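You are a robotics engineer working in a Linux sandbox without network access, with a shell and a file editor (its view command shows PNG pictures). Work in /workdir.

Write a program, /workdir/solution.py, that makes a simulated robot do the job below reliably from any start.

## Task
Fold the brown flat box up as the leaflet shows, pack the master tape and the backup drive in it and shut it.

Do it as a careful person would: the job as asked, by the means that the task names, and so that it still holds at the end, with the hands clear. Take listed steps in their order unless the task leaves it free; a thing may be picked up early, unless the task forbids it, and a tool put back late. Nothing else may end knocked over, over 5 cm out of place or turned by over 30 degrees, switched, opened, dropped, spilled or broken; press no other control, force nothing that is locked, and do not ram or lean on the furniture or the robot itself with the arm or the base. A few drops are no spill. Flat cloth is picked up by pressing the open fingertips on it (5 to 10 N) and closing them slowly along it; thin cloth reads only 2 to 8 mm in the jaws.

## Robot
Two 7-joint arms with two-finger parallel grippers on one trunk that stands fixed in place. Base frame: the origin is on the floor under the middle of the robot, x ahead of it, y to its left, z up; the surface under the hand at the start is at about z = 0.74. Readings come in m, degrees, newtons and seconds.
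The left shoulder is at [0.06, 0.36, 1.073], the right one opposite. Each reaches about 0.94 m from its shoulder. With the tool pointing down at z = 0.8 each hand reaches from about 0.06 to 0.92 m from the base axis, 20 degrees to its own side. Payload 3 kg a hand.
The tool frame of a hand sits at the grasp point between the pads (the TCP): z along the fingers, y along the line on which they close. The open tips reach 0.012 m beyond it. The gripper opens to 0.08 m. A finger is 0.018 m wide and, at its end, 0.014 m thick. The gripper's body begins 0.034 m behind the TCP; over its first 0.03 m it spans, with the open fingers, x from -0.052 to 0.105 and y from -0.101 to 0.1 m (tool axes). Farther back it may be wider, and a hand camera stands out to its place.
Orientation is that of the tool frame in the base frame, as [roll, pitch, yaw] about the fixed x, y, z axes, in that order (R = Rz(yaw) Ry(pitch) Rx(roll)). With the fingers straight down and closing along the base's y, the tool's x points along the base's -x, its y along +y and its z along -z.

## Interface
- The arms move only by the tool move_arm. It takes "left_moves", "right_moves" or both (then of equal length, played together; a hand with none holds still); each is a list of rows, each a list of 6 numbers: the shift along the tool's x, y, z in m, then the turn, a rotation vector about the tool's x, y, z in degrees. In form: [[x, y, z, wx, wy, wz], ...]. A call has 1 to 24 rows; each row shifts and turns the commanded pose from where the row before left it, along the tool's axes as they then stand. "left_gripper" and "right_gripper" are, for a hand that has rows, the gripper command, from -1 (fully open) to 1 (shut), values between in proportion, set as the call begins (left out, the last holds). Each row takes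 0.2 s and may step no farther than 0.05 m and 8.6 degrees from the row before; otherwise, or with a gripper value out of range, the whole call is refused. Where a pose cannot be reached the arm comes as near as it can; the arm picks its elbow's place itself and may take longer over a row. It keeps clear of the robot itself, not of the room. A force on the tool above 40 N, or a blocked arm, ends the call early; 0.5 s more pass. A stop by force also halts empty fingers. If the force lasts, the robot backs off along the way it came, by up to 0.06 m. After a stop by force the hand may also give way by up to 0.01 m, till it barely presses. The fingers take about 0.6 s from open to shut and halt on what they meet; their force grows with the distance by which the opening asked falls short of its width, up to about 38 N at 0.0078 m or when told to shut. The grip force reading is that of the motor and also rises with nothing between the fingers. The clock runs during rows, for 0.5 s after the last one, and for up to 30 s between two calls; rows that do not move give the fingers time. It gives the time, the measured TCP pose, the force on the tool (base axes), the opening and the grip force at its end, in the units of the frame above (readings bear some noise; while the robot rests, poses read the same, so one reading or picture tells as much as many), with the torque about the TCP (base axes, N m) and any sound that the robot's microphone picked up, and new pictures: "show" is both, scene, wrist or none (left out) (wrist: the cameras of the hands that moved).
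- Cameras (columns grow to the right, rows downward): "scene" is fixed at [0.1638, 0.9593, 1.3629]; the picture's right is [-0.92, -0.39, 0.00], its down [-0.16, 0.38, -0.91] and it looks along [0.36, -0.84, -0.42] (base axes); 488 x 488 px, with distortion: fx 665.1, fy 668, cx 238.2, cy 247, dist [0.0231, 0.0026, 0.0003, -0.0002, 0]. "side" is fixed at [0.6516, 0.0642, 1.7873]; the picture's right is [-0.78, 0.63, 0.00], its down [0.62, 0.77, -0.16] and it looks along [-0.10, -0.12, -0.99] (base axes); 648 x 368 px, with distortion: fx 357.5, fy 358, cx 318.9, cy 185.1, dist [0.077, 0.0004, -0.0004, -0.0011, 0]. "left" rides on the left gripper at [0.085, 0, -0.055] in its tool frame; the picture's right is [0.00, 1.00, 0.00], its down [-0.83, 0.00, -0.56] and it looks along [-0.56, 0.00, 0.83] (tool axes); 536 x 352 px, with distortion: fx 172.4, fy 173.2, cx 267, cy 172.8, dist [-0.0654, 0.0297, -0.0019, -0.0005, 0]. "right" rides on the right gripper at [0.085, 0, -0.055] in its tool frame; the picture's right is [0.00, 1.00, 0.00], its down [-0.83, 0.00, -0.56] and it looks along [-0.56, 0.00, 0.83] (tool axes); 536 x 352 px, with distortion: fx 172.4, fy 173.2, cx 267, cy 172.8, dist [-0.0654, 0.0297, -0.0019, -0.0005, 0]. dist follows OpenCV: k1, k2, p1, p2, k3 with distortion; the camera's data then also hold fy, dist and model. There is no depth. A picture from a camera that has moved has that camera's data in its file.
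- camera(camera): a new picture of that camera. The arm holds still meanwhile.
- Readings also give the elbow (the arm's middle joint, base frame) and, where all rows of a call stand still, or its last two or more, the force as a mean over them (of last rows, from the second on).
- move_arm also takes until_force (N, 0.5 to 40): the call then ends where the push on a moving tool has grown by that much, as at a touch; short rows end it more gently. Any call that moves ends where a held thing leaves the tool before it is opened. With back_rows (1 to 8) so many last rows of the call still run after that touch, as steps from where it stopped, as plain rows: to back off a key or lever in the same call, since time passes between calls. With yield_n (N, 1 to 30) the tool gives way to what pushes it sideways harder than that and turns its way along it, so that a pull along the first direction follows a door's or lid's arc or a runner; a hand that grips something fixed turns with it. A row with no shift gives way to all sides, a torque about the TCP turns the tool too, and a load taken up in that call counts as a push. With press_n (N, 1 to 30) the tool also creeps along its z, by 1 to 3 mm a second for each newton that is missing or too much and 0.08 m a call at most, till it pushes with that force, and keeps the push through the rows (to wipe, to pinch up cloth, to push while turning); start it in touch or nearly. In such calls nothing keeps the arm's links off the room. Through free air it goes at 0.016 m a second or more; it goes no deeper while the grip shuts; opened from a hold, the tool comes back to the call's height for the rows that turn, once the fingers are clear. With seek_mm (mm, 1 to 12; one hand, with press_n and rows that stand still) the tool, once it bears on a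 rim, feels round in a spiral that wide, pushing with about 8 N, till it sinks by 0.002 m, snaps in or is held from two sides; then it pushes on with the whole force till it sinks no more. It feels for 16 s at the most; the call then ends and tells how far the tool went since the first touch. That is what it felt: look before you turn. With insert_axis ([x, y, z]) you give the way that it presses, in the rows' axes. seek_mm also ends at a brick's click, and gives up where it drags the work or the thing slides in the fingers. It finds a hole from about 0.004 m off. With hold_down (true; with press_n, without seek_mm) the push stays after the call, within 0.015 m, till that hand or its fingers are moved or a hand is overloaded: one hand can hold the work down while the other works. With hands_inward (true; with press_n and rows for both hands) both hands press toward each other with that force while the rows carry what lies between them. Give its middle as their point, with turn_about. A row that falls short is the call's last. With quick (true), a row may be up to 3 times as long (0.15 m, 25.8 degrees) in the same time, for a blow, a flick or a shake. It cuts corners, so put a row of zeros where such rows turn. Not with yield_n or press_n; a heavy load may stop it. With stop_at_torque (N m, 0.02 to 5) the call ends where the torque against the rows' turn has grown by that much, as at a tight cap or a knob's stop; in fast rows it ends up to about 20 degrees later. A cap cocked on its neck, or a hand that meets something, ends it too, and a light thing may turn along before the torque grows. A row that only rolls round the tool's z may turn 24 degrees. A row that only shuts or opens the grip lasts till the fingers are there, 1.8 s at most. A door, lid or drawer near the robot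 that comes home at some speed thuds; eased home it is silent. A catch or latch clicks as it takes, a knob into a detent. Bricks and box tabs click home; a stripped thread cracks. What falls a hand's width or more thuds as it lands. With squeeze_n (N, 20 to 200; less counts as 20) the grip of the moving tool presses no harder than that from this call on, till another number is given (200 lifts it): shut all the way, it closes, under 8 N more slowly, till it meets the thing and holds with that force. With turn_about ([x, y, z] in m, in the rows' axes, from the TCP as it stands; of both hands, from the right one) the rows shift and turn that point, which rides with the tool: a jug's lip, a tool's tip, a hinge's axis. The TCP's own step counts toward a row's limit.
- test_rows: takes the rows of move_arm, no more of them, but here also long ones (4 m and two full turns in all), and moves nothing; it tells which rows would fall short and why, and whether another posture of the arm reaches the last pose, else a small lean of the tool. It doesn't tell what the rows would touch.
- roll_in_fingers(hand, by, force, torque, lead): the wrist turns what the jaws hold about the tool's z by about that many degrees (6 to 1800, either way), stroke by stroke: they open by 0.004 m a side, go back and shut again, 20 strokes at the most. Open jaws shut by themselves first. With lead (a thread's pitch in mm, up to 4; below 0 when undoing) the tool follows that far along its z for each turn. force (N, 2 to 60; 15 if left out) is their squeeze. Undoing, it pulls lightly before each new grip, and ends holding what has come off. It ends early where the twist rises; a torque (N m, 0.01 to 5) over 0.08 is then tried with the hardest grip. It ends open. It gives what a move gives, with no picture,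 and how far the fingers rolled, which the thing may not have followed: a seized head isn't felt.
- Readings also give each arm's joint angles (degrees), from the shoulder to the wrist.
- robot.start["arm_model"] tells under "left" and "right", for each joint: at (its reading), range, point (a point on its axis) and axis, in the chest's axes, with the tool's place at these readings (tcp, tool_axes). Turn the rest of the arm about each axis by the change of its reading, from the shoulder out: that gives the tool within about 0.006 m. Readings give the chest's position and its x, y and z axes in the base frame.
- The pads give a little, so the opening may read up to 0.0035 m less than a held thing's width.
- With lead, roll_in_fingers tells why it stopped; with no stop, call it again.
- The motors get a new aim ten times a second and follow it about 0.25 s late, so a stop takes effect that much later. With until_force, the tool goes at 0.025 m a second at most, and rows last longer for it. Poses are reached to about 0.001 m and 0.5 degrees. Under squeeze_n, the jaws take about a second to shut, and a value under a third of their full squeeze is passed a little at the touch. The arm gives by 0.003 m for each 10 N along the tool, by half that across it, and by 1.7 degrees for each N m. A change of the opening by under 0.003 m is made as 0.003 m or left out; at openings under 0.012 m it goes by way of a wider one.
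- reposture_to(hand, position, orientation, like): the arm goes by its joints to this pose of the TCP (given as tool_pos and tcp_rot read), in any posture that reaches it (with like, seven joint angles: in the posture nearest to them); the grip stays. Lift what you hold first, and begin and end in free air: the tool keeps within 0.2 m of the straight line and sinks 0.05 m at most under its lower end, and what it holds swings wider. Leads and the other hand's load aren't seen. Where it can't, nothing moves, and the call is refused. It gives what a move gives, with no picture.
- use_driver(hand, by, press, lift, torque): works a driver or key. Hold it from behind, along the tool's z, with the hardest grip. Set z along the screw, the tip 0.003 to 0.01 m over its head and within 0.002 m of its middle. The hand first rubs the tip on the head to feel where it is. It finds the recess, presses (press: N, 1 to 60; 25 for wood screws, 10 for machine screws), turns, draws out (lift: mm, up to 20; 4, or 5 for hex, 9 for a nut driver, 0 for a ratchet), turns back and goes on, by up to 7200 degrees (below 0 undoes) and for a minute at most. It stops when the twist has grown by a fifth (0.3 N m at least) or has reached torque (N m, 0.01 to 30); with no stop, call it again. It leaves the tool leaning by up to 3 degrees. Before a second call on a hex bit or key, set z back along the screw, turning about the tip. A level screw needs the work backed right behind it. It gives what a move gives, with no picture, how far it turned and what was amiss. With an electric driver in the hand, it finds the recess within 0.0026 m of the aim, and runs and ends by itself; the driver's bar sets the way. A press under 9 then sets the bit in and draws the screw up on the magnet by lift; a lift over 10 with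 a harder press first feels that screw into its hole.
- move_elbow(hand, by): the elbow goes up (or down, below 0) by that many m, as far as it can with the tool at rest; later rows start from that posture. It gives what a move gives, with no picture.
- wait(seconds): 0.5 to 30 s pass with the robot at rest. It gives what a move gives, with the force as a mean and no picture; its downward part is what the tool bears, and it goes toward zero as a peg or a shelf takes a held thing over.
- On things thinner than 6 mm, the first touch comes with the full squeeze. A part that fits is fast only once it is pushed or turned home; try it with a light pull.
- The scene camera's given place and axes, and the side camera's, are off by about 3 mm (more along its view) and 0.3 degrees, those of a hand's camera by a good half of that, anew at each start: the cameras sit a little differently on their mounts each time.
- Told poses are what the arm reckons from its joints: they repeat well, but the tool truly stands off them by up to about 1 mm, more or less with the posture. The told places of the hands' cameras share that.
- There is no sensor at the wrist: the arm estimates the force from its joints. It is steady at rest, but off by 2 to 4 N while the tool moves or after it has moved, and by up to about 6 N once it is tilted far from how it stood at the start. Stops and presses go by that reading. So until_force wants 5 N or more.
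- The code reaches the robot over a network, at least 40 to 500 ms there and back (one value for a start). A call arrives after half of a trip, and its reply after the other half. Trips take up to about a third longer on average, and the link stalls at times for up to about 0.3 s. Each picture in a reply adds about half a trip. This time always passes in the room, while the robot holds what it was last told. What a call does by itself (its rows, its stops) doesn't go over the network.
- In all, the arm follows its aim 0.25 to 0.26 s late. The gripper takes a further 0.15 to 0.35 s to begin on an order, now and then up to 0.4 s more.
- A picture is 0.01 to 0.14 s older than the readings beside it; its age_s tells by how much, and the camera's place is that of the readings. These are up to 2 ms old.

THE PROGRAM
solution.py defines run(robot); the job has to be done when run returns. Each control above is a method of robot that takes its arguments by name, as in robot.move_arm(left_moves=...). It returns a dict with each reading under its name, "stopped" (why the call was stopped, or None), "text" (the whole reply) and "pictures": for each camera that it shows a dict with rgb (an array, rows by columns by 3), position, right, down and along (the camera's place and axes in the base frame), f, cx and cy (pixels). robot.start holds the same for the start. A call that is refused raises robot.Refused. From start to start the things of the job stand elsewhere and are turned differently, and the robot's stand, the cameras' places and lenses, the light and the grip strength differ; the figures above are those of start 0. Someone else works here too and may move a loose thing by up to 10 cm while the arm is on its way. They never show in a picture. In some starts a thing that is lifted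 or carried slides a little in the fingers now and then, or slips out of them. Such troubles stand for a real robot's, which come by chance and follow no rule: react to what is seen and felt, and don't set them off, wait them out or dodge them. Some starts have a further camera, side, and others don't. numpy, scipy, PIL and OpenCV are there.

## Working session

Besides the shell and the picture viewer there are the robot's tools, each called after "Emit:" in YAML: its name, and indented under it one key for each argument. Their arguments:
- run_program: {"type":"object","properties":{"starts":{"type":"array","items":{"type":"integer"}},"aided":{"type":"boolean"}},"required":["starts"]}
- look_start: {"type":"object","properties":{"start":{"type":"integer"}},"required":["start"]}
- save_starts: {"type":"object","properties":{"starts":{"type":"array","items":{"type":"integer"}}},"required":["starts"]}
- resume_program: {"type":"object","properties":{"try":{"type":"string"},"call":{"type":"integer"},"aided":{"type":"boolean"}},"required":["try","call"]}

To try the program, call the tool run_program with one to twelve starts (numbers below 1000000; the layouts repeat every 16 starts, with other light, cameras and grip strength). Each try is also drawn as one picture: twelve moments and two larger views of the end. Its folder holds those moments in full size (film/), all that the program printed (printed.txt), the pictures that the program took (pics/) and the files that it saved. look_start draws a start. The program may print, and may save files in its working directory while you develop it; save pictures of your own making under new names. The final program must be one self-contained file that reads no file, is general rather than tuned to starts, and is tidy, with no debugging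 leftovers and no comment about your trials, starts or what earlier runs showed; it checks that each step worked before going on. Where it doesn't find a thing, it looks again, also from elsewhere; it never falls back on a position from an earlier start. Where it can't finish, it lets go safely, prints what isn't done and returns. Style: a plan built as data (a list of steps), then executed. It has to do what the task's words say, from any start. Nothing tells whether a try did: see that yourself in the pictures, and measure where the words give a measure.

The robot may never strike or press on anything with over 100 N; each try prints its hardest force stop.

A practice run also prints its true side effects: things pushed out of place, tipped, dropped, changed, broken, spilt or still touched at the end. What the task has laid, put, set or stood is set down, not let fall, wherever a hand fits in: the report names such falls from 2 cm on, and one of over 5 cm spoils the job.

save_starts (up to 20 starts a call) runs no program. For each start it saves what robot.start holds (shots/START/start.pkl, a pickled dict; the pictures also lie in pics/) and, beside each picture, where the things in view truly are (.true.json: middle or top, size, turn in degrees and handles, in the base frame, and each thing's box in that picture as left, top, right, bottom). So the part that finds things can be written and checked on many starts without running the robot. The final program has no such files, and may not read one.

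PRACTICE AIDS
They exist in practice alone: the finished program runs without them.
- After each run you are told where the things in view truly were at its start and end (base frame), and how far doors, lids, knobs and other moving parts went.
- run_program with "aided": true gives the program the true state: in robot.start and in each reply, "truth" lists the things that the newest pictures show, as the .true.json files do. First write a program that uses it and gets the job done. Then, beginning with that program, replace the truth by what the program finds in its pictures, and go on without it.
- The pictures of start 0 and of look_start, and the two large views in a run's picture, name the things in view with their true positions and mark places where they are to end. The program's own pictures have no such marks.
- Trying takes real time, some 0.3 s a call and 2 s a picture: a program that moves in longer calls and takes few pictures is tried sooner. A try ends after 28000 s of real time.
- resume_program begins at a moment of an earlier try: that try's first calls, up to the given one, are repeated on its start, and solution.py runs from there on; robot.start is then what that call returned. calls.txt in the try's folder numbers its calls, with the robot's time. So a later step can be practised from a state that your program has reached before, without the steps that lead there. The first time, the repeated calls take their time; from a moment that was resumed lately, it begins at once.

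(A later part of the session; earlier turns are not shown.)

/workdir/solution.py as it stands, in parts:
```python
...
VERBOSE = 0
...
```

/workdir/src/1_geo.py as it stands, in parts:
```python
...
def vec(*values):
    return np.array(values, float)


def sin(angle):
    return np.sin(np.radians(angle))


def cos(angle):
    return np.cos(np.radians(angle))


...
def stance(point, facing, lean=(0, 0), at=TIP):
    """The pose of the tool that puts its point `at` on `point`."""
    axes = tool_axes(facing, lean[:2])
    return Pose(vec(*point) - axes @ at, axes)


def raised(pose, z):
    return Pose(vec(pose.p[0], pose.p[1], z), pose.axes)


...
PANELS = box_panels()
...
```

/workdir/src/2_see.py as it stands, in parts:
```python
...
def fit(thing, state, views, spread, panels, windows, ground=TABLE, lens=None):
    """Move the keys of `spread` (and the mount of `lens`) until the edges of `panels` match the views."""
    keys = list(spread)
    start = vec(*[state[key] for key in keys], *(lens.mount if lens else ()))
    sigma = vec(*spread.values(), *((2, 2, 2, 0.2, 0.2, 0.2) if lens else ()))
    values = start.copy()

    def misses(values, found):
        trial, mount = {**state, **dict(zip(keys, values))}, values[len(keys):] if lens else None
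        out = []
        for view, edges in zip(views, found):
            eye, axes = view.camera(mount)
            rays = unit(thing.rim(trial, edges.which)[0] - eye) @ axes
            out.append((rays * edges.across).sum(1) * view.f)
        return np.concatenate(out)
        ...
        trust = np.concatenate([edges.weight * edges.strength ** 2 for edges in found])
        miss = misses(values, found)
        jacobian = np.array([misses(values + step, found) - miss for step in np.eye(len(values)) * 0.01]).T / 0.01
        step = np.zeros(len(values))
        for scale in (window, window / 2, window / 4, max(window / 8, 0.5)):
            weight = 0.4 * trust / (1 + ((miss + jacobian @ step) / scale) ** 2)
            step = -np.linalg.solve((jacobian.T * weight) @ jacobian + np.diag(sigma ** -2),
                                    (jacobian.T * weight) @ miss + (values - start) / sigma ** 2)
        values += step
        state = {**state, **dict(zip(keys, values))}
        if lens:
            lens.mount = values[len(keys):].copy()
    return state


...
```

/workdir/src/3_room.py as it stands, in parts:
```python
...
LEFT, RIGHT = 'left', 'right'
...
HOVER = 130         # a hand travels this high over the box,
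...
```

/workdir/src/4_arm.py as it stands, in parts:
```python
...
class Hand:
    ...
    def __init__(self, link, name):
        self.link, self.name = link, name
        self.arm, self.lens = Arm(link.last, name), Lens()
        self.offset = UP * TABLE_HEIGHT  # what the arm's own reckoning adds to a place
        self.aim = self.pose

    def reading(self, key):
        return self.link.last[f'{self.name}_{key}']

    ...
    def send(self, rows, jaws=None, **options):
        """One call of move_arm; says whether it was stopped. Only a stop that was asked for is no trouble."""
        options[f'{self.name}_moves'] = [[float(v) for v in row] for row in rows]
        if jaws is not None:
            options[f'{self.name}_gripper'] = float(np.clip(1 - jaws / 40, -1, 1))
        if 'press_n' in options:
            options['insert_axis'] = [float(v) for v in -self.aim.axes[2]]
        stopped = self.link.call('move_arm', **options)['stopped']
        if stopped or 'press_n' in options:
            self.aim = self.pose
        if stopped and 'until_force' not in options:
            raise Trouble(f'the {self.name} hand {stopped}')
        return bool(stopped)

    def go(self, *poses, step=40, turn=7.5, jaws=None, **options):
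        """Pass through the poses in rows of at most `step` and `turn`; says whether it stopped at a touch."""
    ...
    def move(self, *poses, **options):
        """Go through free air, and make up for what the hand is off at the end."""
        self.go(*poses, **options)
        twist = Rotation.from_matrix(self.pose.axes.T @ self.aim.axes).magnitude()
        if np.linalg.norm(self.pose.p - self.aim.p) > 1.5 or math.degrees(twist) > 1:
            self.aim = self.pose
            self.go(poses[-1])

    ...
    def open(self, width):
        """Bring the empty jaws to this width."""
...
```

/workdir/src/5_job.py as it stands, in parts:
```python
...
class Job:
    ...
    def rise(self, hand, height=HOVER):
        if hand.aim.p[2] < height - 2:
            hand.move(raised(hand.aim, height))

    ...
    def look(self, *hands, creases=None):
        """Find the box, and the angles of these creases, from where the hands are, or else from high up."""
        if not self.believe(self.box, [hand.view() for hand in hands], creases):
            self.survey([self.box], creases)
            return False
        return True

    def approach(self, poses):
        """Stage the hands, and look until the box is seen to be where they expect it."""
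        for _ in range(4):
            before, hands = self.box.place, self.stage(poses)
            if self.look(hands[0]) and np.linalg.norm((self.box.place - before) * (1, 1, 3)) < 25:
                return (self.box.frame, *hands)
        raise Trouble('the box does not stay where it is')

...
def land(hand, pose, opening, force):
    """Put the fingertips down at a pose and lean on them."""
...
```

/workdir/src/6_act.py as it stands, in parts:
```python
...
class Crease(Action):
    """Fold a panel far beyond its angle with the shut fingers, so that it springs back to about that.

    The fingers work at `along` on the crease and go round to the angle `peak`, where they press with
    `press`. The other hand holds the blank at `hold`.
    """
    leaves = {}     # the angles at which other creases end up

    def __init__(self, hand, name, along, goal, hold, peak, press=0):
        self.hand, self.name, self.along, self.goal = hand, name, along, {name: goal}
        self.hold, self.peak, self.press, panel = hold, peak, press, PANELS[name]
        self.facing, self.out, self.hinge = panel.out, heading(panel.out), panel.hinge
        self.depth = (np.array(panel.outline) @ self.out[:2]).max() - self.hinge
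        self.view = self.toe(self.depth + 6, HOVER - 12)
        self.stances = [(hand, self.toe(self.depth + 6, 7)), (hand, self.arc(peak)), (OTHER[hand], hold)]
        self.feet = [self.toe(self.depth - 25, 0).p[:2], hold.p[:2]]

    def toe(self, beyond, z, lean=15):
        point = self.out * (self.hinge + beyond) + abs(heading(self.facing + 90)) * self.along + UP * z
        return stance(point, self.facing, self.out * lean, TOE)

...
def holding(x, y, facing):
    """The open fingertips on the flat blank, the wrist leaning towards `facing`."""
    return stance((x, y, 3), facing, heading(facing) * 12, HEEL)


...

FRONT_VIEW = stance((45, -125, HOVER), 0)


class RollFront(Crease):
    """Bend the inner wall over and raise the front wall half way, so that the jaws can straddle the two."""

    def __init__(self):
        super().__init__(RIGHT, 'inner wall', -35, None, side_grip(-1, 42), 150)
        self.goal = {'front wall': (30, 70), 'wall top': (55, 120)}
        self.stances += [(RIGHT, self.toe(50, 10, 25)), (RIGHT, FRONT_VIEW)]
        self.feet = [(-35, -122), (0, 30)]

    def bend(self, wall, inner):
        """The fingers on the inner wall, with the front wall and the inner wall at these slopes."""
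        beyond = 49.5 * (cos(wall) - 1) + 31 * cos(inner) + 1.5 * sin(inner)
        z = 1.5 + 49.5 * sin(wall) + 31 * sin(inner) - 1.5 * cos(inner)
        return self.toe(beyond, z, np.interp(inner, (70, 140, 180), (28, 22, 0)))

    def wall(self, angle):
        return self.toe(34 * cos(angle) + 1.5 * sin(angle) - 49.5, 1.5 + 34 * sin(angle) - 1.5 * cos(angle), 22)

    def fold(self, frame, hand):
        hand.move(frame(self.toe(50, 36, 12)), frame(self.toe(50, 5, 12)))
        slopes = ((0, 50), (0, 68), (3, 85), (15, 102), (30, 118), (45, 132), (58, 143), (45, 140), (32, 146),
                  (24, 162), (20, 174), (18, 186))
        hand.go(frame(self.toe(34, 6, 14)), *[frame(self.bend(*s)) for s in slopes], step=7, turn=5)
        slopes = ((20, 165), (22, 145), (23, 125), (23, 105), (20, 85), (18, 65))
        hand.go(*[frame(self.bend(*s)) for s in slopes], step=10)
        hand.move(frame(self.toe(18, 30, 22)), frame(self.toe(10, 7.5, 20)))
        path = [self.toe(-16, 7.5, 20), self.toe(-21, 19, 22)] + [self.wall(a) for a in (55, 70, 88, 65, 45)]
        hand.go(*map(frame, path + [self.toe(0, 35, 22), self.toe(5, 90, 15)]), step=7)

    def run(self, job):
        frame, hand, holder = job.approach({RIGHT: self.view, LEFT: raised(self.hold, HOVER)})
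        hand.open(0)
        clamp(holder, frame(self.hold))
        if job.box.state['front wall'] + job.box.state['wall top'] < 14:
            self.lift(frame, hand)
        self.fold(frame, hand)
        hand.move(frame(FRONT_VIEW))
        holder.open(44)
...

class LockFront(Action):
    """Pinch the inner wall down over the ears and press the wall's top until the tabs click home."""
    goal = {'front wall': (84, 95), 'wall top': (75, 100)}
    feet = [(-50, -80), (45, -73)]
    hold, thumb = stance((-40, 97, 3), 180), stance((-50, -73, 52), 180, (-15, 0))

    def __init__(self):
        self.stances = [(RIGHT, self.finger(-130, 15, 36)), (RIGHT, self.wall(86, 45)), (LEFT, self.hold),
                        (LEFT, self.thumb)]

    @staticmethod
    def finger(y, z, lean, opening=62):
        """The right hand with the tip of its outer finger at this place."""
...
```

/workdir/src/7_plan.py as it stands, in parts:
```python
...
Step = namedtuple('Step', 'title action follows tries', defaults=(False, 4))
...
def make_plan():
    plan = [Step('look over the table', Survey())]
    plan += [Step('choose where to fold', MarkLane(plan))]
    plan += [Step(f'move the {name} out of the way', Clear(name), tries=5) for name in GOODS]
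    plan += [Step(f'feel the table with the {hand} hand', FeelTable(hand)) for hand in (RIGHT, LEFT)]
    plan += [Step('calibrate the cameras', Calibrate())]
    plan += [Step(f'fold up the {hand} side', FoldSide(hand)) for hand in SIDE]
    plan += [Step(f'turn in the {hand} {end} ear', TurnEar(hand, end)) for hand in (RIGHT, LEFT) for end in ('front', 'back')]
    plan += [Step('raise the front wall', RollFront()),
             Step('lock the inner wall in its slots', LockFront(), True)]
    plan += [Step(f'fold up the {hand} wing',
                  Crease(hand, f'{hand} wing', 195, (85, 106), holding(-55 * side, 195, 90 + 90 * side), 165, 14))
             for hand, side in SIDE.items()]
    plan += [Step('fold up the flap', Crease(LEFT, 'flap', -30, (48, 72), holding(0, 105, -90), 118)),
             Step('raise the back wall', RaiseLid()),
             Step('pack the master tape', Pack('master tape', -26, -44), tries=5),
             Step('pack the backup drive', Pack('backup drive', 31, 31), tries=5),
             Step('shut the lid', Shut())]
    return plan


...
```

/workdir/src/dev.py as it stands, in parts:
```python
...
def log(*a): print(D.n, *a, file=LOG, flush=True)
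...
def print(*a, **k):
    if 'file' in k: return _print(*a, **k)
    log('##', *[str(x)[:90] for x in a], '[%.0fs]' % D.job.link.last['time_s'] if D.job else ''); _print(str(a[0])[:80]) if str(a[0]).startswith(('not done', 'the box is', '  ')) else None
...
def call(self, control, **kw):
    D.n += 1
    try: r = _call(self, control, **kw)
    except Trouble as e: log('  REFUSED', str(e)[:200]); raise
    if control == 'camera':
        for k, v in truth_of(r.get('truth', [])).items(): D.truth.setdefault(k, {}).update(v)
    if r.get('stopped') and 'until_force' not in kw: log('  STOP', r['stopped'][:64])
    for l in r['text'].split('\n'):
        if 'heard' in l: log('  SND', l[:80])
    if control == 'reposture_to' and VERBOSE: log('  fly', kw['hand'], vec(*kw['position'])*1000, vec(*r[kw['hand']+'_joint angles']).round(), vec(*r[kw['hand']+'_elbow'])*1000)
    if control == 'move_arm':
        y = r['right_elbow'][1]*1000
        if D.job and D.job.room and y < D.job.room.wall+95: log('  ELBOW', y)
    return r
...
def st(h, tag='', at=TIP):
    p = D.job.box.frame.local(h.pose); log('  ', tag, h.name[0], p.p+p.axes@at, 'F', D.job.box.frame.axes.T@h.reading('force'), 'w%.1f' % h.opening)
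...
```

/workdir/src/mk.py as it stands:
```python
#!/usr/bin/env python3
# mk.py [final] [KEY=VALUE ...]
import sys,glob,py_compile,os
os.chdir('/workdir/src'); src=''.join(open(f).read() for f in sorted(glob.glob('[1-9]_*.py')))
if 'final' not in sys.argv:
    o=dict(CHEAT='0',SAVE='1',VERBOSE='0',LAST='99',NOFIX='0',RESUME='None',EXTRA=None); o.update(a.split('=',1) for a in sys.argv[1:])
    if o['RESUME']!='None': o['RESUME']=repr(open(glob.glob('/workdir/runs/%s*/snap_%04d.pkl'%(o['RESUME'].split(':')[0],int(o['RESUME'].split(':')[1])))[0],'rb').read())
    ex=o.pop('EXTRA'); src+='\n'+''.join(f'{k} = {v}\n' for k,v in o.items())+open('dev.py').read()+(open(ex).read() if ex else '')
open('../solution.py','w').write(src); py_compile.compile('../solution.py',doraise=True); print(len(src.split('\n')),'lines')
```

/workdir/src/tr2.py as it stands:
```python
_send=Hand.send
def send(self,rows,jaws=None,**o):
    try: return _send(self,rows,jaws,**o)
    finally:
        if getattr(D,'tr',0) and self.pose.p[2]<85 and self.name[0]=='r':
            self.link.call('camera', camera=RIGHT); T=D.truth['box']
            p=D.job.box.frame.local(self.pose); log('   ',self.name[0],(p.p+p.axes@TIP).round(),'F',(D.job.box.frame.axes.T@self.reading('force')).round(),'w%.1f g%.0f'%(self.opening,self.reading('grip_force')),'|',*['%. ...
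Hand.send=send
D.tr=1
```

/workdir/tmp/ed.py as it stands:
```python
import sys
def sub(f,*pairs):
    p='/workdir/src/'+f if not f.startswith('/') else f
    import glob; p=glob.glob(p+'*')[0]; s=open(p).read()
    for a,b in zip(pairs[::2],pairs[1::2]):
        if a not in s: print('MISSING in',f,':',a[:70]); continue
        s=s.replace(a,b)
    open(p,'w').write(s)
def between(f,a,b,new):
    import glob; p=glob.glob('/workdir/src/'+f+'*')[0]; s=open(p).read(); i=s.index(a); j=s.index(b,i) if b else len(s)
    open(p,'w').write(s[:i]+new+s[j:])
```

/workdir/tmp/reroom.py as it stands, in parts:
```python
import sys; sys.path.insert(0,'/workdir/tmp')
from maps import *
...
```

```bash
cd /workdir; sed -n 58,96p dev/ops.py | cut -c1-260; tail -5 runs/082_start7/calls.txt | cut -c1-400; tail -3 runs/083_start7/calls.txt | cut -c1-200
```

```text
def clamp(g, X, s, y, lean=22, z=90, low=17):
    f = np.sign(y)
    g.over(X.pose((s*86.5, y, low), 90*f, (0, f*lean)), z=z, w=44)
    g.grip(0, 2, squeeze_n=200); g.jaw(2); st(g, X, 'clamp')
def unclamp(g, z=80):
    g.jaw(44); g.up(z)
def chain(b, h, X, x=45):
    def B(y, z, lean, w, back=0): return X.pose((x, y, z), 0, (0, -lean), (0, -(w/2+back), 12))
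    h.over(B(-174, 12, 21, 0, 14.5), w=0, z=110)
    h.go(B(-152, 12, 21, 0, 14.5), B(-142, 29, 24, 0, 14.5), B(-128, 48, 28, 0, 14.5), B(-108, 63, 33, 0, 14.5), step=7); st(h, X, 'rise'); look(b, h.name)
    h.go(B(-86, 70, 35, 0, 14.5), B(-66, 70, 35, 0, 10), step=7); st(h, X, 'rise'); look(b, h.name)
    h.go(B(-66, 67, 35, 42), step=7, w=42); st(h, X, 'open'); look(b, h.name)
    for a in ((-52, 62, 35, 42), (-46, 53, 33, 42), (-45, 42, 20, 38), (-50, 30, 8, 31), (-58, 21, 0, 22), (-67, 15, 0, 13)):
        ok = h.go(B(*a), step=4, deg=4, w=a[3]); st(h, X, 'curl'); look(b, h.name)
        if not ok or h.read('force')[2] > 22: return
    h.go(X.pose((x, -73, 14), 0), step=3, w=0, squeeze_n=30); h.grip(None); st(h, X, 'pinch'); look(b, h.name)
    h.grip(30); h.up(90); look(b, h.name)
def aside(h, X, y=0, z=130):
    s = 1 if h.name == 'right' else -1
    h.over(X.pose((s*170, y, z), 90-s*90), z=z)
def lock(b, h, X, x=45):
    def B(y, z, lean, w): return X.pose((x, y, z), 0, (0, -lean), (0, w/2, 12))
    def F(t, lean, w, r=36): return B(-76.5-r*cosd(t)-1.5*sind(t), 1.5+r*sind(t)-1.5*cosd(t), lean, w)
    h.over(B(-142, 12, 30, 62), w=62, z=110)
    h.go(B(-120, 12, 30, 62), F(27, 30, 62), F(40, 33, 62), F(55, 36, 62), F(70, 38, 62), F(86, 40, 62), step=7); st(h, X, 'rise'); look(b, h.name)
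    w = 62
    for lean, r, w1 in ((40, 36, 40), (18, 32, 33), (4, 27, 26), (0, 22, 18), (0, 17, 12)):
        ok = h.go(F(87, lean, w1, r), step=4, deg=4); h.grip(w1, 2); st(h, X, 'curl'); look(b, h.name)
        if not ok or h.read('force')[2] > 25: return
    h.go(X.pose((x, -73, 18), 0), step=3, w=0, squeeze_n=30); h.grip(None, 4); st(h, X, 'pinch'); look(b, h.name)
    h.jaw(20); look(b, h.name); h.up(90); look(b, h.name)
def lift(b, h, X, x=-20):
    def G(a, lean):
        p = A(0, 76.5, 1.5)+43*A(0, cosd(a*.6), sind(a*.6))+143*A(0, cosd(a), sind(a))+16*A(0, -sind(a), cosd(a))
        return X.pose((x, *p[1:]), 180, (0, -lean))
    h.over(G(0, 0), w=40, z=80); h.grip(0, 3, squeeze_n=20); h.jaw(2)
    h.go(*[G(a, a*.8) for a in (10, 20, 30, 40, 50, 58)], step=15); st(h, X, 'lift'); look(b, 'side')
    h.go(*[G(a, a*.8) for a in (45, 30, 18)], step=15); st(h, X, 'lower'); look(b, 'side')
    h.jaw(40); h.shift(h.R[:, 2]*-35); look(b, 'side')
238 433.4 s camera
239 434.4 s move_arm
240 434.5 s camera
241 435.3 s move_arm
242 435.4 s camera
221 418.6 s reposture_to
222 418.6 s camera
223 420.6 s move_arm
```

```bash
cd /workdir/src; cat > /tmp/e.py <<'EOF'
import sys; sys.path.insert(0,'/workdir/tmp')
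from ed import *
between('6_','FRONT_VIEW = stance','class LockFront','''FRONT_VIEW = stance((45, -125, HOVER), 0)
FRONT_HOLD = stance((-40, 97, 3), 180)


class RollFront(Crease):
    """Bend the inner wall over and raise the front wall half way, so that the jaws can straddle the two."""

    def __init__(self):
        super().__init__(RIGHT, 'inner wall', 0, None, FRONT_HOLD, 165)
        self.goal = {'front wall': (26, 70), 'inner wall': (70, 125)}
        self.stances += [(RIGHT, FRONT_VIEW)]
        self.feet = [(0, -122), (0, 30)]

    def edge(self, angle, lean):
        radius = self.depth - 8
        return self.toe(radius * cos(angle) + 1.5 * sin(angle), radius * sin(angle), lean)

    def wall(self, angle):
        return self.toe(34 * cos(angle) + 1.5 * sin(angle) - 49.5, 1.5 + 34 * sin(angle) - 1.5 * cos(angle), 22)

    def lift(self, frame, hand):
        """Bear on the edge all the way, which keeps the wall's top on the table: only the outer crease gives."""
        hand.move(frame(self.toe(self.depth + 7, 30, 0)), frame(self.toe(self.depth + 7, 0.5, 0)))
        hand.go(frame(self.toe(self.depth - 8, 0.5, 0)), frame(self.toe(self.depth - 8, -4, 0)), step=6)
        hand.go(*[frame(self.edge(*a)) for a in ((18, 0), (36, 0), (54, -7))])
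        hand.go(*[frame(self.edge(*a)) for a in ((68, -14), (80, -21))])
        hand.go(frame(self.toe(14, 48, -14)), frame(self.toe(self.depth + 8, 48, 0)), step=15)

    def fold(self, frame, hand):
        super().fold(frame, hand)
        hand.move(frame(self.toe(18, 50, 22)), frame(self.toe(14, 7.5, 20)))
        path = [self.toe(-16, 7.5, 20), self.toe(-21, 19, 22)] + [self.wall(a) for a in (55, 70, 88, 65, 45)]
        hand.go(*map(frame, path + [self.toe(0, 35, 22), self.toe(5, 90, 15)]), step=7)

    def run(self, job):
        frame, hand, holder = job.approach({RIGHT: self.view, LEFT: raised(self.hold, HOVER)})
        hand.open(0)
        land(holder, frame(self.hold), 80, 27)
        if job.box.state['inner wall'] < 14:
            self.lift(frame, hand)
        self.fold(frame, hand)
        hand.move(frame(FRONT_VIEW))
        job.rise(holder)
        job.box.state['wall top'] = 10
        job.look(hand, creases={'front wall': (0, 50), 'inner wall': (0, 110)})


''')
sub('6_',"hold, thumb = stance((-40, 97, 3), 180), stance((-50, -73, 52), 180, (-15, 0))","hold, thumb = FRONT_HOLD, stance((-50, -73, 52), 180, (-15, 0))")
sub('dev.py',"    if control == 'reposture_to' and VERBOSE","    if control == 'move_arm' and ('short' in r['text'] or 'reach' in r['text']): log('  TXT', [l for l in r['text'].split('\\n') if 'short' in l or 'reach' in l][0][:200])\n    if control == 'reposture_to' and VERBOSE")
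EOF
python3 /tmp/e.py; ./mk.py RESUME=075:218 LAST=13 NOFIX=1 EXTRA=tr2.py
```

```text
1619 lines
```

Emit:
resume_program:
  try: "083_start7"
  call: 218
  aided: true

```text
start 7: the program ran to its end; ended at 431 s after 14 calls; force stops 1, the hardest at 40 N; side effects: masters box is still touched; masters box lid is still touched; picture: runs/084_start7/film.png
truly, at the start (base frame, m): brown flat box middle [0.533, -0.047, 0.741], turned -93.0 degrees; master tape middle [0.555, 0.146, 0.748], turned -15.0 degrees; brown flat box inside top [0.535, -0.047, 0.743], turned -93.0 degrees; backup drive middle [0.78, 0.147, 0.749], turned -132.0 degrees; brown flat box right back ear middle [0.624, -0.16, 0.741], turned to 0.0 degrees (shut 90.0, open 0.0); brown flat box right lid wing middle [0.721, -0.156, 0.741], turned to 0.0 degrees (shut 90.0, open 0.0); brown flat box right side middle [0.527, -0.155, 0.741], turned to 0.0 degrees (shut 90.0, open 0.0); brown flat box back wall middle [0.631, -0.052, 0.741], turned to -0.0 degrees (shut 90.0, open 0.0); brown flat box lid middle [0.724, -0.058, 0.741], turned to 0.0 degrees (shut 90.0, open 0.0); purple strip knob middle [0.508, 0.328, 0.749], turned -110.0 degrees; brown strip knob middle [0.568, 0.276, 0.749], turned -80.0 degrees; brown flat box right front ear middle [0.426, -0.149, 0.741], turned to -0.0 degrees (shut 90.0, open 0.0); orange fader cap middle [0.568, 0.328, 0.748], turned -105.0 degrees; brown strip knob middle [0.508, 0.38, 0.749], turned -125.0 degrees; brown flat box lid flap middle [0.812, -0.063, 0.741], turned to 0.0 degrees (shut 90.0, open 0.0); red key cap middle [0.568, 0.38, 0.747], turned -78.0 degrees
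truly, at the end (base frame, m): brown flat box middle [0.578, -0.035, 0.741], turned -90.0 degrees; master tape middle [0.49, 0.231, 0.748], turned 90.0 degrees; brown flat box inside top [0.58, -0.035, 0.743], turned -90.0 degrees; backup drive middle [0.779, 0.238, 0.749], turned -90.0 degrees; brown flat box inner wall middle [0.431, -0.034, 0.742], turned to 0.0 degrees (shut 90.0, open 0.0); brown flat box left back ear middle [0.655, 0.031, 0.767], turned to 81.5 degrees (shut 90.0, open 0.0); brown flat box back wall middle [0.677, -0.036, 0.741], turned to 0.0 degrees (shut 90.0, open 0.0); brown flat box wall top middle [0.455, -0.034, 0.742], turned to -0.0 degrees (shut 90.0, open 0.0); brown flat box front wall middle [0.48, -0.035, 0.742], turned to -0.0 degrees (shut 90.0, open 0.0); brown flat box lid middle [0.77, -0.036, 0.742], turned to -0.0 degrees (shut 90.0, open 0.0); brown flat box right back ear middle [0.654, -0.098, 0.763], turned to 82.5 degrees (shut 90.0, open 0.0); brown flat box left side middle [0.579, 0.055, 0.763], turned to 80.2 degrees (shut 90.0, open 0.0); brown flat box left lid wing middle [0.773, 0.062, 0.742], turned to 0.2 degrees (shut 90.0, open 0.0); brown flat box left front ear middle [0.501, 0.029, 0.767], turned to 81.0 degrees (shut 90.0, open 0.0); brown flat box right front ear middle [0.5, -0.095, 0.763], turned to 81.0 degrees (shut 90.0, open 0.0); brown flat box right side middle [0.578, -0.122, 0.763], turned to 88.9 degrees (shut 90.0, open 0.0)
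truly, parts that move: brown flat box right back ear turns from 90 (shut) to 0 (open) degrees: 0 at the start, 0 to 82.5 on the way, 82.5 at the end; brown flat box right lid wing turns from 90 (shut) to 0 (open) degrees: 0 at the start, 0 to 0 on the way, 0 at the end; brown flat box right side turns from 90 (shut) to 0 (open) degrees: 0 at the start, 0 to 88.9 on the way, 88.9 at the end; brown flat box back wall turns from 90 (shut) to 0 (open) degrees: -0 at the start, -0 to -0 on the way, 0 at the end; brown flat box lid turns from 90 (shut) to 0 (open) degrees: 0 at the start, 0 to 0 on the way, -0 at the end; brown flat box right front ear turns from 90 (shut) to 0 (open) degrees: -0 at the start, -0 to 81 on the way, 81 at the end; brown flat box lid flap turns from 90 (shut) to 0 (open) degrees: 0 at the start, 0 to 0 on the way, 0 at the end; brown flat box left back ear turns from 90 (shut) to 0 (open) degrees: 81.5 at the start, 81.5 to 81.5 on the way, 81.5 at the end
  the right hand stopped in row 4 (right hand): the force on the tool passed its
```

```bash
cd /workdir; ./L
```

```text
== runs/084_start7
218 ## raise the front wall [410s]
222 see box 1 [574 -32 -90] q0.76 err [-0 2.2 -0.3] 
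230 r [-0 -183 0] F [-0 -3 0] w0.0 g26 | 0 -0 -0 81 81 |575 -35 -90
231 STOP stopped in row 4 (right hand): the force on the tool passed its 
232 r [-0 -173 -0] F [-0 -2 -2] w3.8 g4 | -0 -0 0 81 81 |578 -35 -90
232 ## the right hand stopped in row 4 (right hand): the force on the tool passed its limit at [431s]
232 halt
232 real 14s
```

```bash
cd /workdir; cat runs/084_start7/printed.txt | head; tail -8 runs/084_start7/calls.txt | cut -c1-250; ls runs/084_start7 runs/082_start7; grep -n "def exp" -A16 runs/082_start7/solution.py | cut -c1-220
```

```text
  the right hand stopped in row 4 (right hand): the force on the tool passed its
225 424.3 s move_arm
226 425.4 s move_arm
227 426.6 s move_arm
228 427.4 s move_arm
229 428.8 s move_arm
230 428.9 s camera
231 430.6 s move_arm
232 430.7 s camera
runs/082_start7:
calls.txt
film
film.png
log.txt
pics
printed.txt
solution.py

runs/084_start7:
calls.txt
film
film.png
log.txt
look_0222_box.pkl
pics
printed.txt
snap_0218.pkl
solution.py
1617:def exp(job,plan):
1618-    self=RollFront(); self.along=10; hold=LockFront.hold; L=self.depth
1619-    frame, hand, holder = job.approach({RIGHT: self.view, LEFT: raised(hold, HOVER)})
1620-    hand.open(0); land(holder, frame(hold), 80, 27)
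1621-    R=L-8
1622-    hand.move(frame(self.toe(L+7,30,0)),frame(self.toe(L+7,0.5,0)))
1623-    hand.go(frame(self.toe(R,0.5,0)),frame(self.toe(R,-4,0)),step=6)
1624-    E=lambda a,lean,R=R: frame(self.toe(R*cos(a)+1.5*sin(a),R*sin(a),lean))
1625-    hand.go(E(18,0),E(36,0),E(54,-7))
1626-    hand.go(E(68,-14),E(80,-21))
1627-    hand.go(E(95,-21),E(110,-14))
1628-    hand.go(E(125,-7),E(140,0),frame(self.toe(-36,22,0)),frame(self.toe(-38,10,0)),step=7)
1629-    hand.go(frame(self.toe(-34,25,0)),E(110,10),E(85,10),frame(self.toe(25,55,10)),step=8)
1630-    raise Halt
1631-execute=exp
```

```bash
cd /workdir; ls runs/084_start7/pics | head -20; python3 -c "
from PIL import Image
import glob
f=sorted(glob.glob('runs/084_start7/pics/*right.png'))
ims=[Image.open(x).convert('RGB') for x in f[:1]+f[-2:-1]]
W=Image.new('RGB',(1072,704))
W.paste(ims[0].crop((134,0,402,176)).resize((1072//1,704),Image.LANCZOS),(0,0)); W.save('tmp/a.png'); print(f)"
```

```text
263_left.json
263_left.png
267_right.json
267_right.png
275_right.json
275_right.png
277_right.json
277_right.png
['runs/084_start7/pics/267_right.png', 'runs/084_start7/pics/275_right.png', 'runs/084_start7/pics/277_right.png']
```

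View /workdir/tmp/a.png

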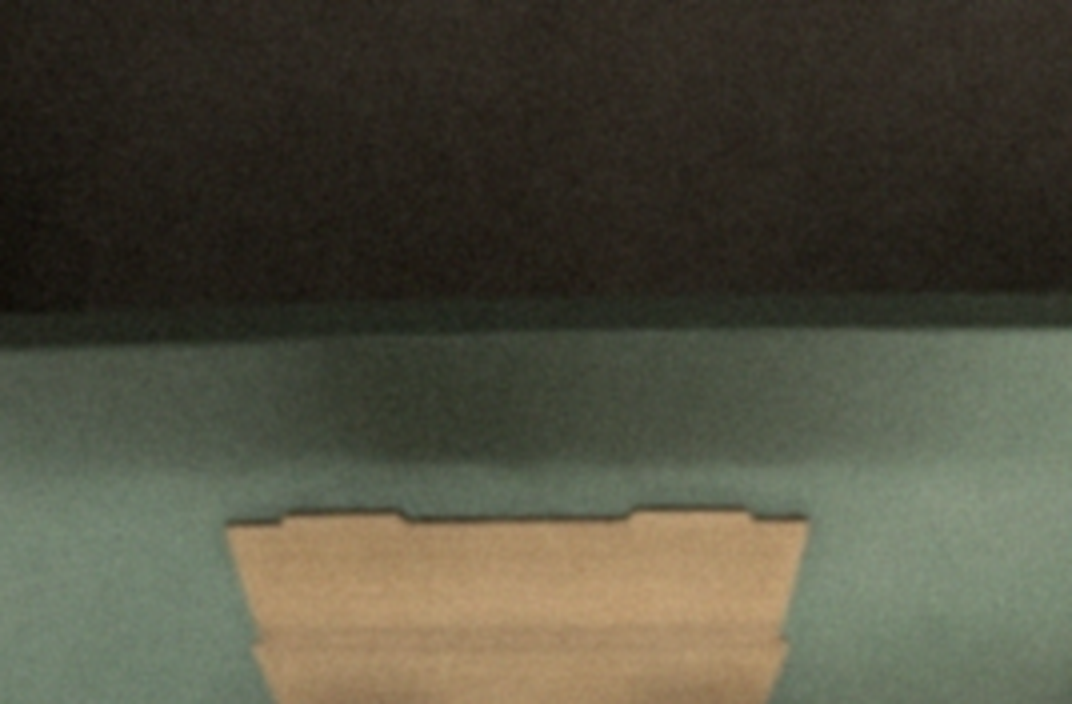

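```bash
cd /workdir/src; sed -i "s/r\['stopped'\]\[:64\]/r['stopped'][8:150]/" dev.py; cat > x.py <<'EOF'
def exp(job,plan):
    self=RollFront(); L=self.depth
    frame, hand, holder = job.approach({RIGHT: self.view, LEFT: raised(self.hold, HOVER)})
    hand.open(0); land(holder, frame(self.hold), 80, 27); st(holder,'hold')
    hand.move(frame(self.toe(L+7,30,0)),frame(self.toe(L+7,0.5,0)))
    for R in (L-2,L-4,L-6,L-8):
        hand.go(frame(self.toe(R,0.5,0)),step=6); st(holder,'hold')
    hand.go(frame(self.toe(R,-4,0)),step=6); st(holder,'hold')
    hand.go(*[frame(self.edge(*a)) for a in ((18, 0), (36, 0), (54, -7))])
    hand.go(*[frame(self.edge(*a)) for a in ((68, -14), (80, -21))])
    hand.go(frame(self.toe(14, 48, -14)), frame(self.toe(self.depth + 8, 48, 0)), step=15)
    self.fold(frame,hand)
    raise Halt
execute=exp
EOF
cat tr2.py x.py > y.py; ./mk.py RESUME=075:218 LAST=13 NOFIX=1 EXTRA=y.py
```

```text
1633 lines
```

Emit:
resume_program:
  try: "083_start7"
  call: 218
  aided: true

```text
start 7: the program ran to its end; ended at 439 s after 30 calls; force stops 1, the hardest at 40 N; side effects: masters box is still touched; masters box lid is still touched; picture: runs/085_start7/film.png
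truly, at the start (base frame, m): brown flat box middle [0.533, -0.047, 0.741], turned -93.0 degrees; master tape middle [0.555, 0.146, 0.748], turned -15.0 degrees; brown flat box inside top [0.535, -0.047, 0.743], turned -93.0 degrees; backup drive middle [0.78, 0.147, 0.749], turned -132.0 degrees; brown flat box right back ear middle [0.624, -0.16, 0.741], turned to 0.0 degrees (shut 90.0, open 0.0); brown flat box right lid wing middle [0.721, -0.156, 0.741], turned to 0.0 degrees (shut 90.0, open 0.0); brown flat box right side middle [0.527, -0.155, 0.741], turned to 0.0 degrees (shut 90.0, open 0.0); brown flat box back wall middle [0.631, -0.052, 0.741], turned to -0.0 degrees (shut 90.0, open 0.0); brown flat box lid middle [0.724, -0.058, 0.741], turned to 0.0 degrees (shut 90.0, open 0.0); purple strip knob middle [0.508, 0.328, 0.749], turned -110.0 degrees; brown strip knob middle [0.568, 0.276, 0.749], turned -80.0 degrees; brown flat box right front ear middle [0.426, -0.149, 0.741], turned to -0.0 degrees (shut 90.0, open 0.0); orange fader cap middle [0.568, 0.328, 0.748], turned -105.0 degrees; brown strip knob middle [0.508, 0.38, 0.749], turned -125.0 degrees; brown flat box lid flap middle [0.812, -0.063, 0.741], turned to 0.0 degrees (shut 90.0, open 0.0); red key cap middle [0.568, 0.38, 0.747], turned -78.0 degrees
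truly, at the end (base frame, m): brown flat box middle [0.579, -0.035, 0.741], turned -90.0 degrees; master tape middle [0.49, 0.231, 0.748], turned 90.0 degrees; brown flat box inside top [0.581, -0.035, 0.743], turned -90.0 degrees; backup drive middle [0.779, 0.238, 0.749], turned -90.0 degrees; brown flat box left back ear middle [0.657, 0.031, 0.767], turned to 81.5 degrees (shut 90.0, open 0.0); brown flat box back wall middle [0.677, -0.035, 0.741], turned to 0.0 degrees (shut 90.0, open 0.0); brown flat box inner wall middle [0.433, -0.033, 0.75], turned to 14.3 degrees (shut 90.0, open 0.0); brown flat box wall top middle [0.456, -0.034, 0.742], turned to 5.9 degrees (shut 90.0, open 0.0); brown flat box front wall middle [0.481, -0.034, 0.742], turned to 0.1 degrees (shut 90.0, open 0.0); brown flat box lid middle [0.77, -0.036, 0.741], turned to 0.0 degrees (shut 90.0, open 0.0); brown flat box right back ear middle [0.655, -0.098, 0.763], turned to 82.5 degrees (shut 90.0, open 0.0); brown flat box left side middle [0.58, 0.056, 0.763], turned to 80.2 degrees (shut 90.0, open 0.0); brown flat box left lid wing middle [0.774, 0.062, 0.742], turned to 0.2 degrees (shut 90.0, open 0.0); brown flat box right front ear middle [0.501, -0.094, 0.764], turned to 81.0 degrees (shut 90.0, open 0.0); brown flat box left front ear middle [0.502, 0.03, 0.767], turned to 81.0 degrees (shut 90.0, open 0.0); brown flat box right side middle [0.579, -0.121, 0.763], turned to 88.9 degrees (shut 90.0, open 0.0)
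truly, parts that move: brown flat box right back ear turns from 90 (shut) to 0 (open) degrees: 0 at the start, 0 to 82.5 on the way, 82.5 at the end; brown flat box right lid wing turns from 90 (shut) to 0 (open) degrees: 0 at the start, 0 to 0 on the way, 0 at the end; brown flat box right side turns from 90 (shut) to 0 (open) degrees: 0 at the start, 0 to 88.9 on the way, 88.9 at the end; brown flat box back wall turns from 90 (shut) to 0 (open) degrees: -0 at the start, -0 to -0 on the way, 0 at the end; brown flat box lid turns from 90 (shut) to 0 (open) degrees: 0 at the start, 0 to 0 on the way, 0 at the end; brown flat box right front ear turns from 90 (shut) to 0 (open) degrees: -0 at the start, -0 to 81 on the way, 81 at the end; brown flat box lid flap turns from 90 (shut) to 0 (open) degrees: 0 at the start, 0 to 0 on the way, 0 at the end; brown flat box left back ear turns from 90 (shut) to 0 (open) degrees: 81.5 at the start, 81.5 to 81.5 on the way, 81.5 at the end
crash
```

```bash
cd /workdir; ./L
```

```text
== runs/085_start7
222 see box 1 [574 -32 -90] q0.78 err [-0.4 2.3 -0.2] 
228 hold l [-39.2 98.1 2.9] F [-4.7 -6.6 24.7] w79.8
230 r [0 -185 1] F [-2 -1 0] w0.0 g26 | 0 -0 -0 81 81 |575 -35 -90
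232 r [1 -175 1] F [-1 -2 -1] w0.0 g26 | 0 -0 -0 81 81 |575 -35 -90
232 hold l [-38.9 98.4 3 ] F [-4.4 -5.4 24.6] w79.8
234 r [0 -175 1] F [1 -3 -2] w0.0 g25 | 0 -0 -0 81 81 |576 -35 -90
234 hold l [-38.8 98.6 3 ] F [-3.8 -4.3 24.1] w79.8
236 r [0 -174 1] F [1 -7 -1] w0.0 g26 | -0 -0 -0 81 81 |576 -35 -91
236 hold l [-38.8 99.5 2.8] F [-3.8 -0 22.2] w79.8
238 r [0 -173 0] F [1 -11 1] w0.0 g25 | -0 -0 -0 81 81 |578 -35 -91
238 hold l [-38.9 100.7 3.1] F [-2.9 3.8 22.4] w79.8
240 r [0 -173 -0] F [3 -12 11] w0.0 g26 | -0 -0 -0 81 81 |578 -35 -91
240 hold l [-38.9 100.7 3.1] F [-2.9 4.2 22.1] w79.8
242 r [-0 -161 30] F [-2 -15 6] w0.0 g25 | -0 22 16 81 81 |580 -35 -90
243 TXT right hand out of reach, approached as far as the arm can: row 2 (row 2: the arm would meet the other arm; short by 0.005 m and 4.0 degrees)
244 r [-1 -152 39] F [4 -16 15] w0.0 g26 | -0 19 38 81 81 |580 -34 -90
246 r [-0 -190 44] F [-1 -1 4] w0.0 g26 | 0 6 14 81 81 |580 -35 -90
247 STOP in row 3 (right hand): the force on the tool passed its limit at 40 N (the readings are from after the stop); the commanded pose is now the me
248 r [1 -185 2] F [-5 -2 3] w6.3 g0 | 0 6 14 81 81 |579 -35 -90
248 ^^^^^^^^^^^^^^^^^^^^^^^^^^^^
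 File "solution.py", line 675, in move
 self.go(*poses, **options)
 ~~~~~~~^^^^^^^^^^^^^^^^^^^
 File "solution.py", line 665, in go
 if self.send(rows[first:first + 24], jaws, **options):
 ~~~~~~~~~^^^^^^^^^^^^^^^^^^^^^^^^^^^^^^^^^^^^^^^^^
 File "solution.py", line 1612, in send
 try: return _send(self,rows,jaws,**o)
 ~~~~~^^^^^^^^^^^^^^^^^^^^
 File "solution.py", line 650, in send
 raise Trouble(f'the {self.name} hand {stopped}')
<run_path>.Trouble: the right hand stopped in row 3 (right hand): the force on the tool passed its limit at 40 N (the readings are from after the stop); the commanded pos
248 real 25s
```

```bash
cd /workdir/src; cat > /tmp/e.py <<'EOF'
import sys; sys.path.insert(0,'/workdir/tmp')
from ed import *
between('6_','    def lift(self, frame, hand):\n        """Nothing','    def fold(self, frame, hand):\n        depth','''    def lift(self, frame, hand):
        """Nothing gets under a flat panel: push on its edge and take it up by friction, before it creeps off."""
        radius, further = self.depth - 6, 0
        for _ in range(4):
            hand.move(frame(self.toe(self.depth + 7, 30, 0)), frame(self.toe(self.depth + 7, 0.5, 0)))
            for _ in range(2):
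                hand.go(*[frame(self.toe(radius - further, z, 0)) for z in (0.5, -4)], step=6)
                push = hand.reading('force') @ frame.axes @ self.out
                if push > 11:
                    break
                further += min((14 - push) / 2, 4) * (further < 8)
            hand.go(*[frame(self.toe(radius * cos(a) + 1.5 * sin(a) - further, radius * sin(a), lean))
                      for a, lean in self.rising])
            push = hand.reading('force') @ frame.axes @ self.out
            hand.go(frame(self.toe(self.depth + 8, 44, 0)), step=15)
            if push > 5:
                return

''')
sub('6_',"    leaves = {}     # the angles at which other creases end up\n","    leaves = {}     # the angles at which other creases end up\n    rising = ((18, 0), (36, 0), (54, 0))    # the panel's angle and the hand's lean while it is lifted\n",
"FRONT_HOLD = stance((-40, 97, 3), 180)\n","","hold, thumb = FRONT_HOLD,","hold, thumb = stance((-40, 97, 3), 180),",
"0, None, FRONT_HOLD, 165)","0, None, holding(-9, 115, 180), 165)",
'''straddle the two."""
''','''straddle the two.

    Bearing on the edge for longer keeps the wall's narrow top on the table, so that only the outer crease gives.
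    """
    rising = ((18, 0), (36, 0), (54, -7), (68, -14), (80, -20))
''')
between('6_','    def edge(self, angle, lean)','    def wall(self, angle):','')
between('6_','    def lift(self, frame, hand):\n        """Bear','    def fold(self, frame, hand):\n        super','')
sub('4_',"""        stopped = self.link.call('move_arm', **options)['stopped']
        if stopped or 'press_n' in options:
            self.aim = self.pose
""","""        reply = self.link.call('move_arm', **options)
        stopped, self.astray = reply['stopped'], self.astray or 'out of reach' in reply['text']
        if stopped or 'press_n' in options:
            self.aim = self.pose
""","        self.aim = self.pose\n\n    def reading","        self.aim = self.pose\n        self.astray = False  # whether a row fell short, so that the arm's own aim is not known\n\n    def reading",
'''at the end."""
        self.go(*poses, **options)
''','''at the end."""
        if self.astray:
            self.aim, self.astray = self.pose, False
        self.go(*poses, **options)
''')
EOF
python3 /tmp/e.py; ./mk.py RESUME=075:218 LAST=13 NOFIX=1 EXTRA=tr2.py
```

```text
1617 lines
```

Emit:
resume_program:
  try: "083_start7"
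  call: 218
  aided: true

```text
start 7: the program ran to its end; ended at 488 s after 56 calls; force stops 1, the hardest at 40 N; side effects: masters box is still touched; masters box inner is still touched; picture: runs/086_start7/film.png
truly, at the start (base frame, m): brown flat box middle [0.533, -0.047, 0.741], turned -93.0 degrees; master tape middle [0.555, 0.146, 0.748], turned -15.0 degrees; brown flat box inside top [0.535, -0.047, 0.743], turned -93.0 degrees; backup drive middle [0.78, 0.147, 0.749], turned -132.0 degrees; brown flat box right back ear middle [0.624, -0.16, 0.741], turned to 0.0 degrees (shut 90.0, open 0.0); brown flat box right lid wing middle [0.721, -0.156, 0.741], turned to 0.0 degrees (shut 90.0, open 0.0); brown flat box right side middle [0.527, -0.155, 0.741], turned to 0.0 degrees (shut 90.0, open 0.0); brown flat box back wall middle [0.631, -0.052, 0.741], turned to -0.0 degrees (shut 90.0, open 0.0); brown flat box lid middle [0.724, -0.058, 0.741], turned to 0.0 degrees (shut 90.0, open 0.0); purple strip knob middle [0.508, 0.328, 0.749], turned -110.0 degrees; brown strip knob middle [0.568, 0.276, 0.749], turned -80.0 degrees; brown flat box right front ear middle [0.426, -0.149, 0.741], turned to -0.0 degrees (shut 90.0, open 0.0); orange fader cap middle [0.568, 0.328, 0.748], turned -105.0 degrees; brown strip knob middle [0.508, 0.38, 0.749], turned -125.0 degrees; brown flat box lid flap middle [0.812, -0.063, 0.741], turned to 0.0 degrees (shut 90.0, open 0.0); red key cap middle [0.568, 0.38, 0.747], turned -78.0 degrees
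truly, at the end (base frame, m): brown flat box middle [0.591, -0.034, 0.744], turned -90.0 degrees; master tape middle [0.49, 0.231, 0.748], turned 90.0 degrees; brown flat box inside top [0.593, -0.034, 0.745], turned -90.0 degrees; backup drive middle [0.779, 0.238, 0.749], turned -90.0 degrees; brown flat box wall top middle [0.468, -0.033, 0.749], turned to 7.5 degrees (shut 90.0, open 0.0); brown flat box inner wall middle [0.463, -0.033, 0.771], turned to 75.5 degrees (shut 90.0, open 0.0); brown flat box back wall middle [0.689, -0.034, 0.741], turned to 1.7 degrees (shut 90.0, open 0.0); brown flat box front wall middle [0.493, -0.033, 0.747], turned to 1.7 degrees (shut 90.0, open 0.0); brown flat box left back ear middle [0.669, 0.032, 0.767], turned to 81.4 degrees (shut 90.0, open 0.0); brown flat box right back ear middle [0.668, -0.097, 0.763], turned to 82.4 degrees (shut 90.0, open 0.0); brown flat box lid middle [0.782, -0.035, 0.741], turned to -0.0 degrees (shut 90.0, open 0.0); brown flat box left front ear middle [0.515, 0.03, 0.772], turned to 81.2 degrees (shut 90.0, open 0.0); brown flat box right front ear middle [0.514, -0.094, 0.768], turned to 81.3 degrees (shut 90.0, open 0.0); brown flat box left lid wing middle [0.785, 0.064, 0.742], turned to 0.3 degrees (shut 90.0, open 0.0); brown flat box right lid wing middle [0.784, -0.133, 0.742], turned to 0.7 degrees (shut 90.0, open 0.0); brown flat box left side middle [0.592, 0.056, 0.765], turned to 80.2 degrees (shut 90.0, open 0.0)
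truly, parts that move: brown flat box right back ear turns from 90 (shut) to 0 (open) degrees: 0 at the start, 0 to 82.5 on the way, 82.4 at the end; brown flat box right lid wing turns from 90 (shut) to 0 (open) degrees: 0 at the start, 0 to 0.7 on the way, 0.7 at the end; brown flat box right side turns from 90 (shut) to 0 (open) degrees: 0 at the start, 0 to 88.9 on the way, 88.9 at the end; brown flat box back wall turns from 90 (shut) to 0 (open) degrees: -0 at the start, -0 to 1.7 on the way, 1.7 at the end; brown flat box lid turns from 90 (shut) to 0 (open) degrees: 0 at the start, -0.1 to 0 on the way, -0 at the end; brown flat box right front ear turns from 90 (shut) to 0 (open) degrees: -0 at the start, -0 to 81.7 on the way, 81.3 at the end; brown flat box lid flap turns from 90 (shut) to 0 (open) degrees: 0 at the start, 0 to 0 on the way, 0 at the end; brown flat box left back ear turns from 90 (shut) to 0 (open) degrees: 81.5 at the start, 81.4 to 81.5 on the way, 81.4 at the end
  the right hand stopped in row 6 (left hand): the force on the tool passed its
```

```bash
cd /workdir; ./L
```

```text
== runs/086_start7
218 ## raise the front wall [410s]
222 see box 1 [574 -32 -90] q0.78 err [-0.4 2.2 -0.3] 
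230 r [0 -185 1] F [-1 -2 0] w0.0 g26 | 0 -0 -0 81 81 |575 -34 -90
232 r [-0 -174 -0] F [1 -9 10] w0.0 g26 | -0 0 -0 81 81 |577 -34 -90
234 r [-0 -173 -0] F [2 -15 11] w0.0 g26 | -0 0 -0 81 81 |578 -34 -90
236 r [-1 -145 43] F [2 -11 15] w0.0 g26 | -0 14 54 81 81 |580 -34 -91
238 r [1 -187 43] F [0 1 0] w0.0 g26 | -0 6 23 81 81 |579 -34 -91
240 r [0 -185 2] F [-0 -2 -0] w0.0 g26 | -0 6 23 81 81 |579 -34 -90
242 r [-0 -183 3] F [-0 -4 2] w0.0 g26 | -0 6 23 81 81 |579 -34 -90
244 r [0 -90 14] F [-1 -3 4] w0.0 g25 | 1 16 151 81 82 |579 -34 -90
246 r [0 -153 53] F [-0 -3 1] w0.0 g26 | -0 7 78 81 82 |579 -34 -90
248 r [0 -149 4] F [0 -2 2] w0.0 g26 | -0 7 78 81 82 |579 -34 -90
250 r [-0 -136 49] F [1 -1 0] w0.0 g26 | 0 7 78 81 82 |580 -34 -91
255 see box 1 [574 -32 -90] q0.80 err [-4 1 0.7] FW -10/0 IW 88/78 
255 -> raise the front wall NOT OK
255 ## raise the front wall [461s]
258 see box 1 [583 -30 -90] q0.81 err [4.5 2.5 0.5] FW -10/0 IW 88/78 
266 r [1 -184 4] F [-2 -3 2] w0.0 g26 | 0 7 78 81 81 |579 -34 -90
268 r [1 -90 15] F [-0 -2 1] w0.0 g25 | -0 13 152 81 81 |580 -34 -90
270 r [1 -155 54] F [1 -1 0] w0.0 g25 | -1 4 71 81 81 |580 -34 -90
272 r [0 -149 5] F [1 -1 2] w0.0 g26 | -1 4 71 81 81 |580 -34 -90
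273 STOP in row 6 (left hand): the force on the tool passed its limit at 40 N (the readings are from after the stop); the commanded pose is now the mea
274 r [-0 -127 5] F [-2 1 2] w0.0 g26 | 2 8 76 81 81 |591 -34 -90
274 ## the right hand stopped in row 6 (left hand): the force on the tool passed its limit at 4 [488s]
274 halt
274 real 121s
```

```bash
cd /workdir/src; cat > /tmp/e.py <<'EOF'
import sys; sys.path.insert(0,'/workdir/tmp')
from ed import *
between('6_','class RollFront','class LockFront','''class BendInnerWall(Crease):
    """Crease the inner wall. Bearing on its edge for longer keeps the wall's narrow top on the table."""
    rising = ((18, 0), (36, 0), (54, -7), (68, -14), (80, -20))
    leaves = {'wall top': 7}

    def __init__(self):
        super().__init__(RIGHT, 'inner wall', 0, (66, 110), holding(-9, 115, 180), 170)


class RaiseFront(Crease):
    """Raise the front wall half way, with the inner wall on it, so that the jaws can straddle the two."""

    def __init__(self):
        super().__init__(RIGHT, 'front wall', 0, (28, 70), holding(-9, 115, 180), 88, depth=51)


''')
sub('6_',"hold, peak, press=0):","hold, peak, press=0, depth=None):","self.depth = (np.array(panel","self.depth = depth or (np.array(panel")
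sub('7_',"Step('raise the front wall', RollFront()),","Step('crease the inner wall', BendInnerWall()),\n             Step('raise the front wall', RaiseFront()),","LockFront(), True)","LockFront())")
sub('2_',"        values += step\n","        values = np.maximum(values + step, least)\n","    values = start.copy()\n","    least = vec(*[0 if key in PANELS and 'ear' not in key else -np.inf for key in keys], *[-np.inf] * 6 * bool(lens))\n    values = start.copy()\n")
EOF
python3 /tmp/e.py; ./mk.py RESUME=075:218 LAST=15 NOFIX=1 EXTRA=tr2.py
```

```text
1600 lines
```

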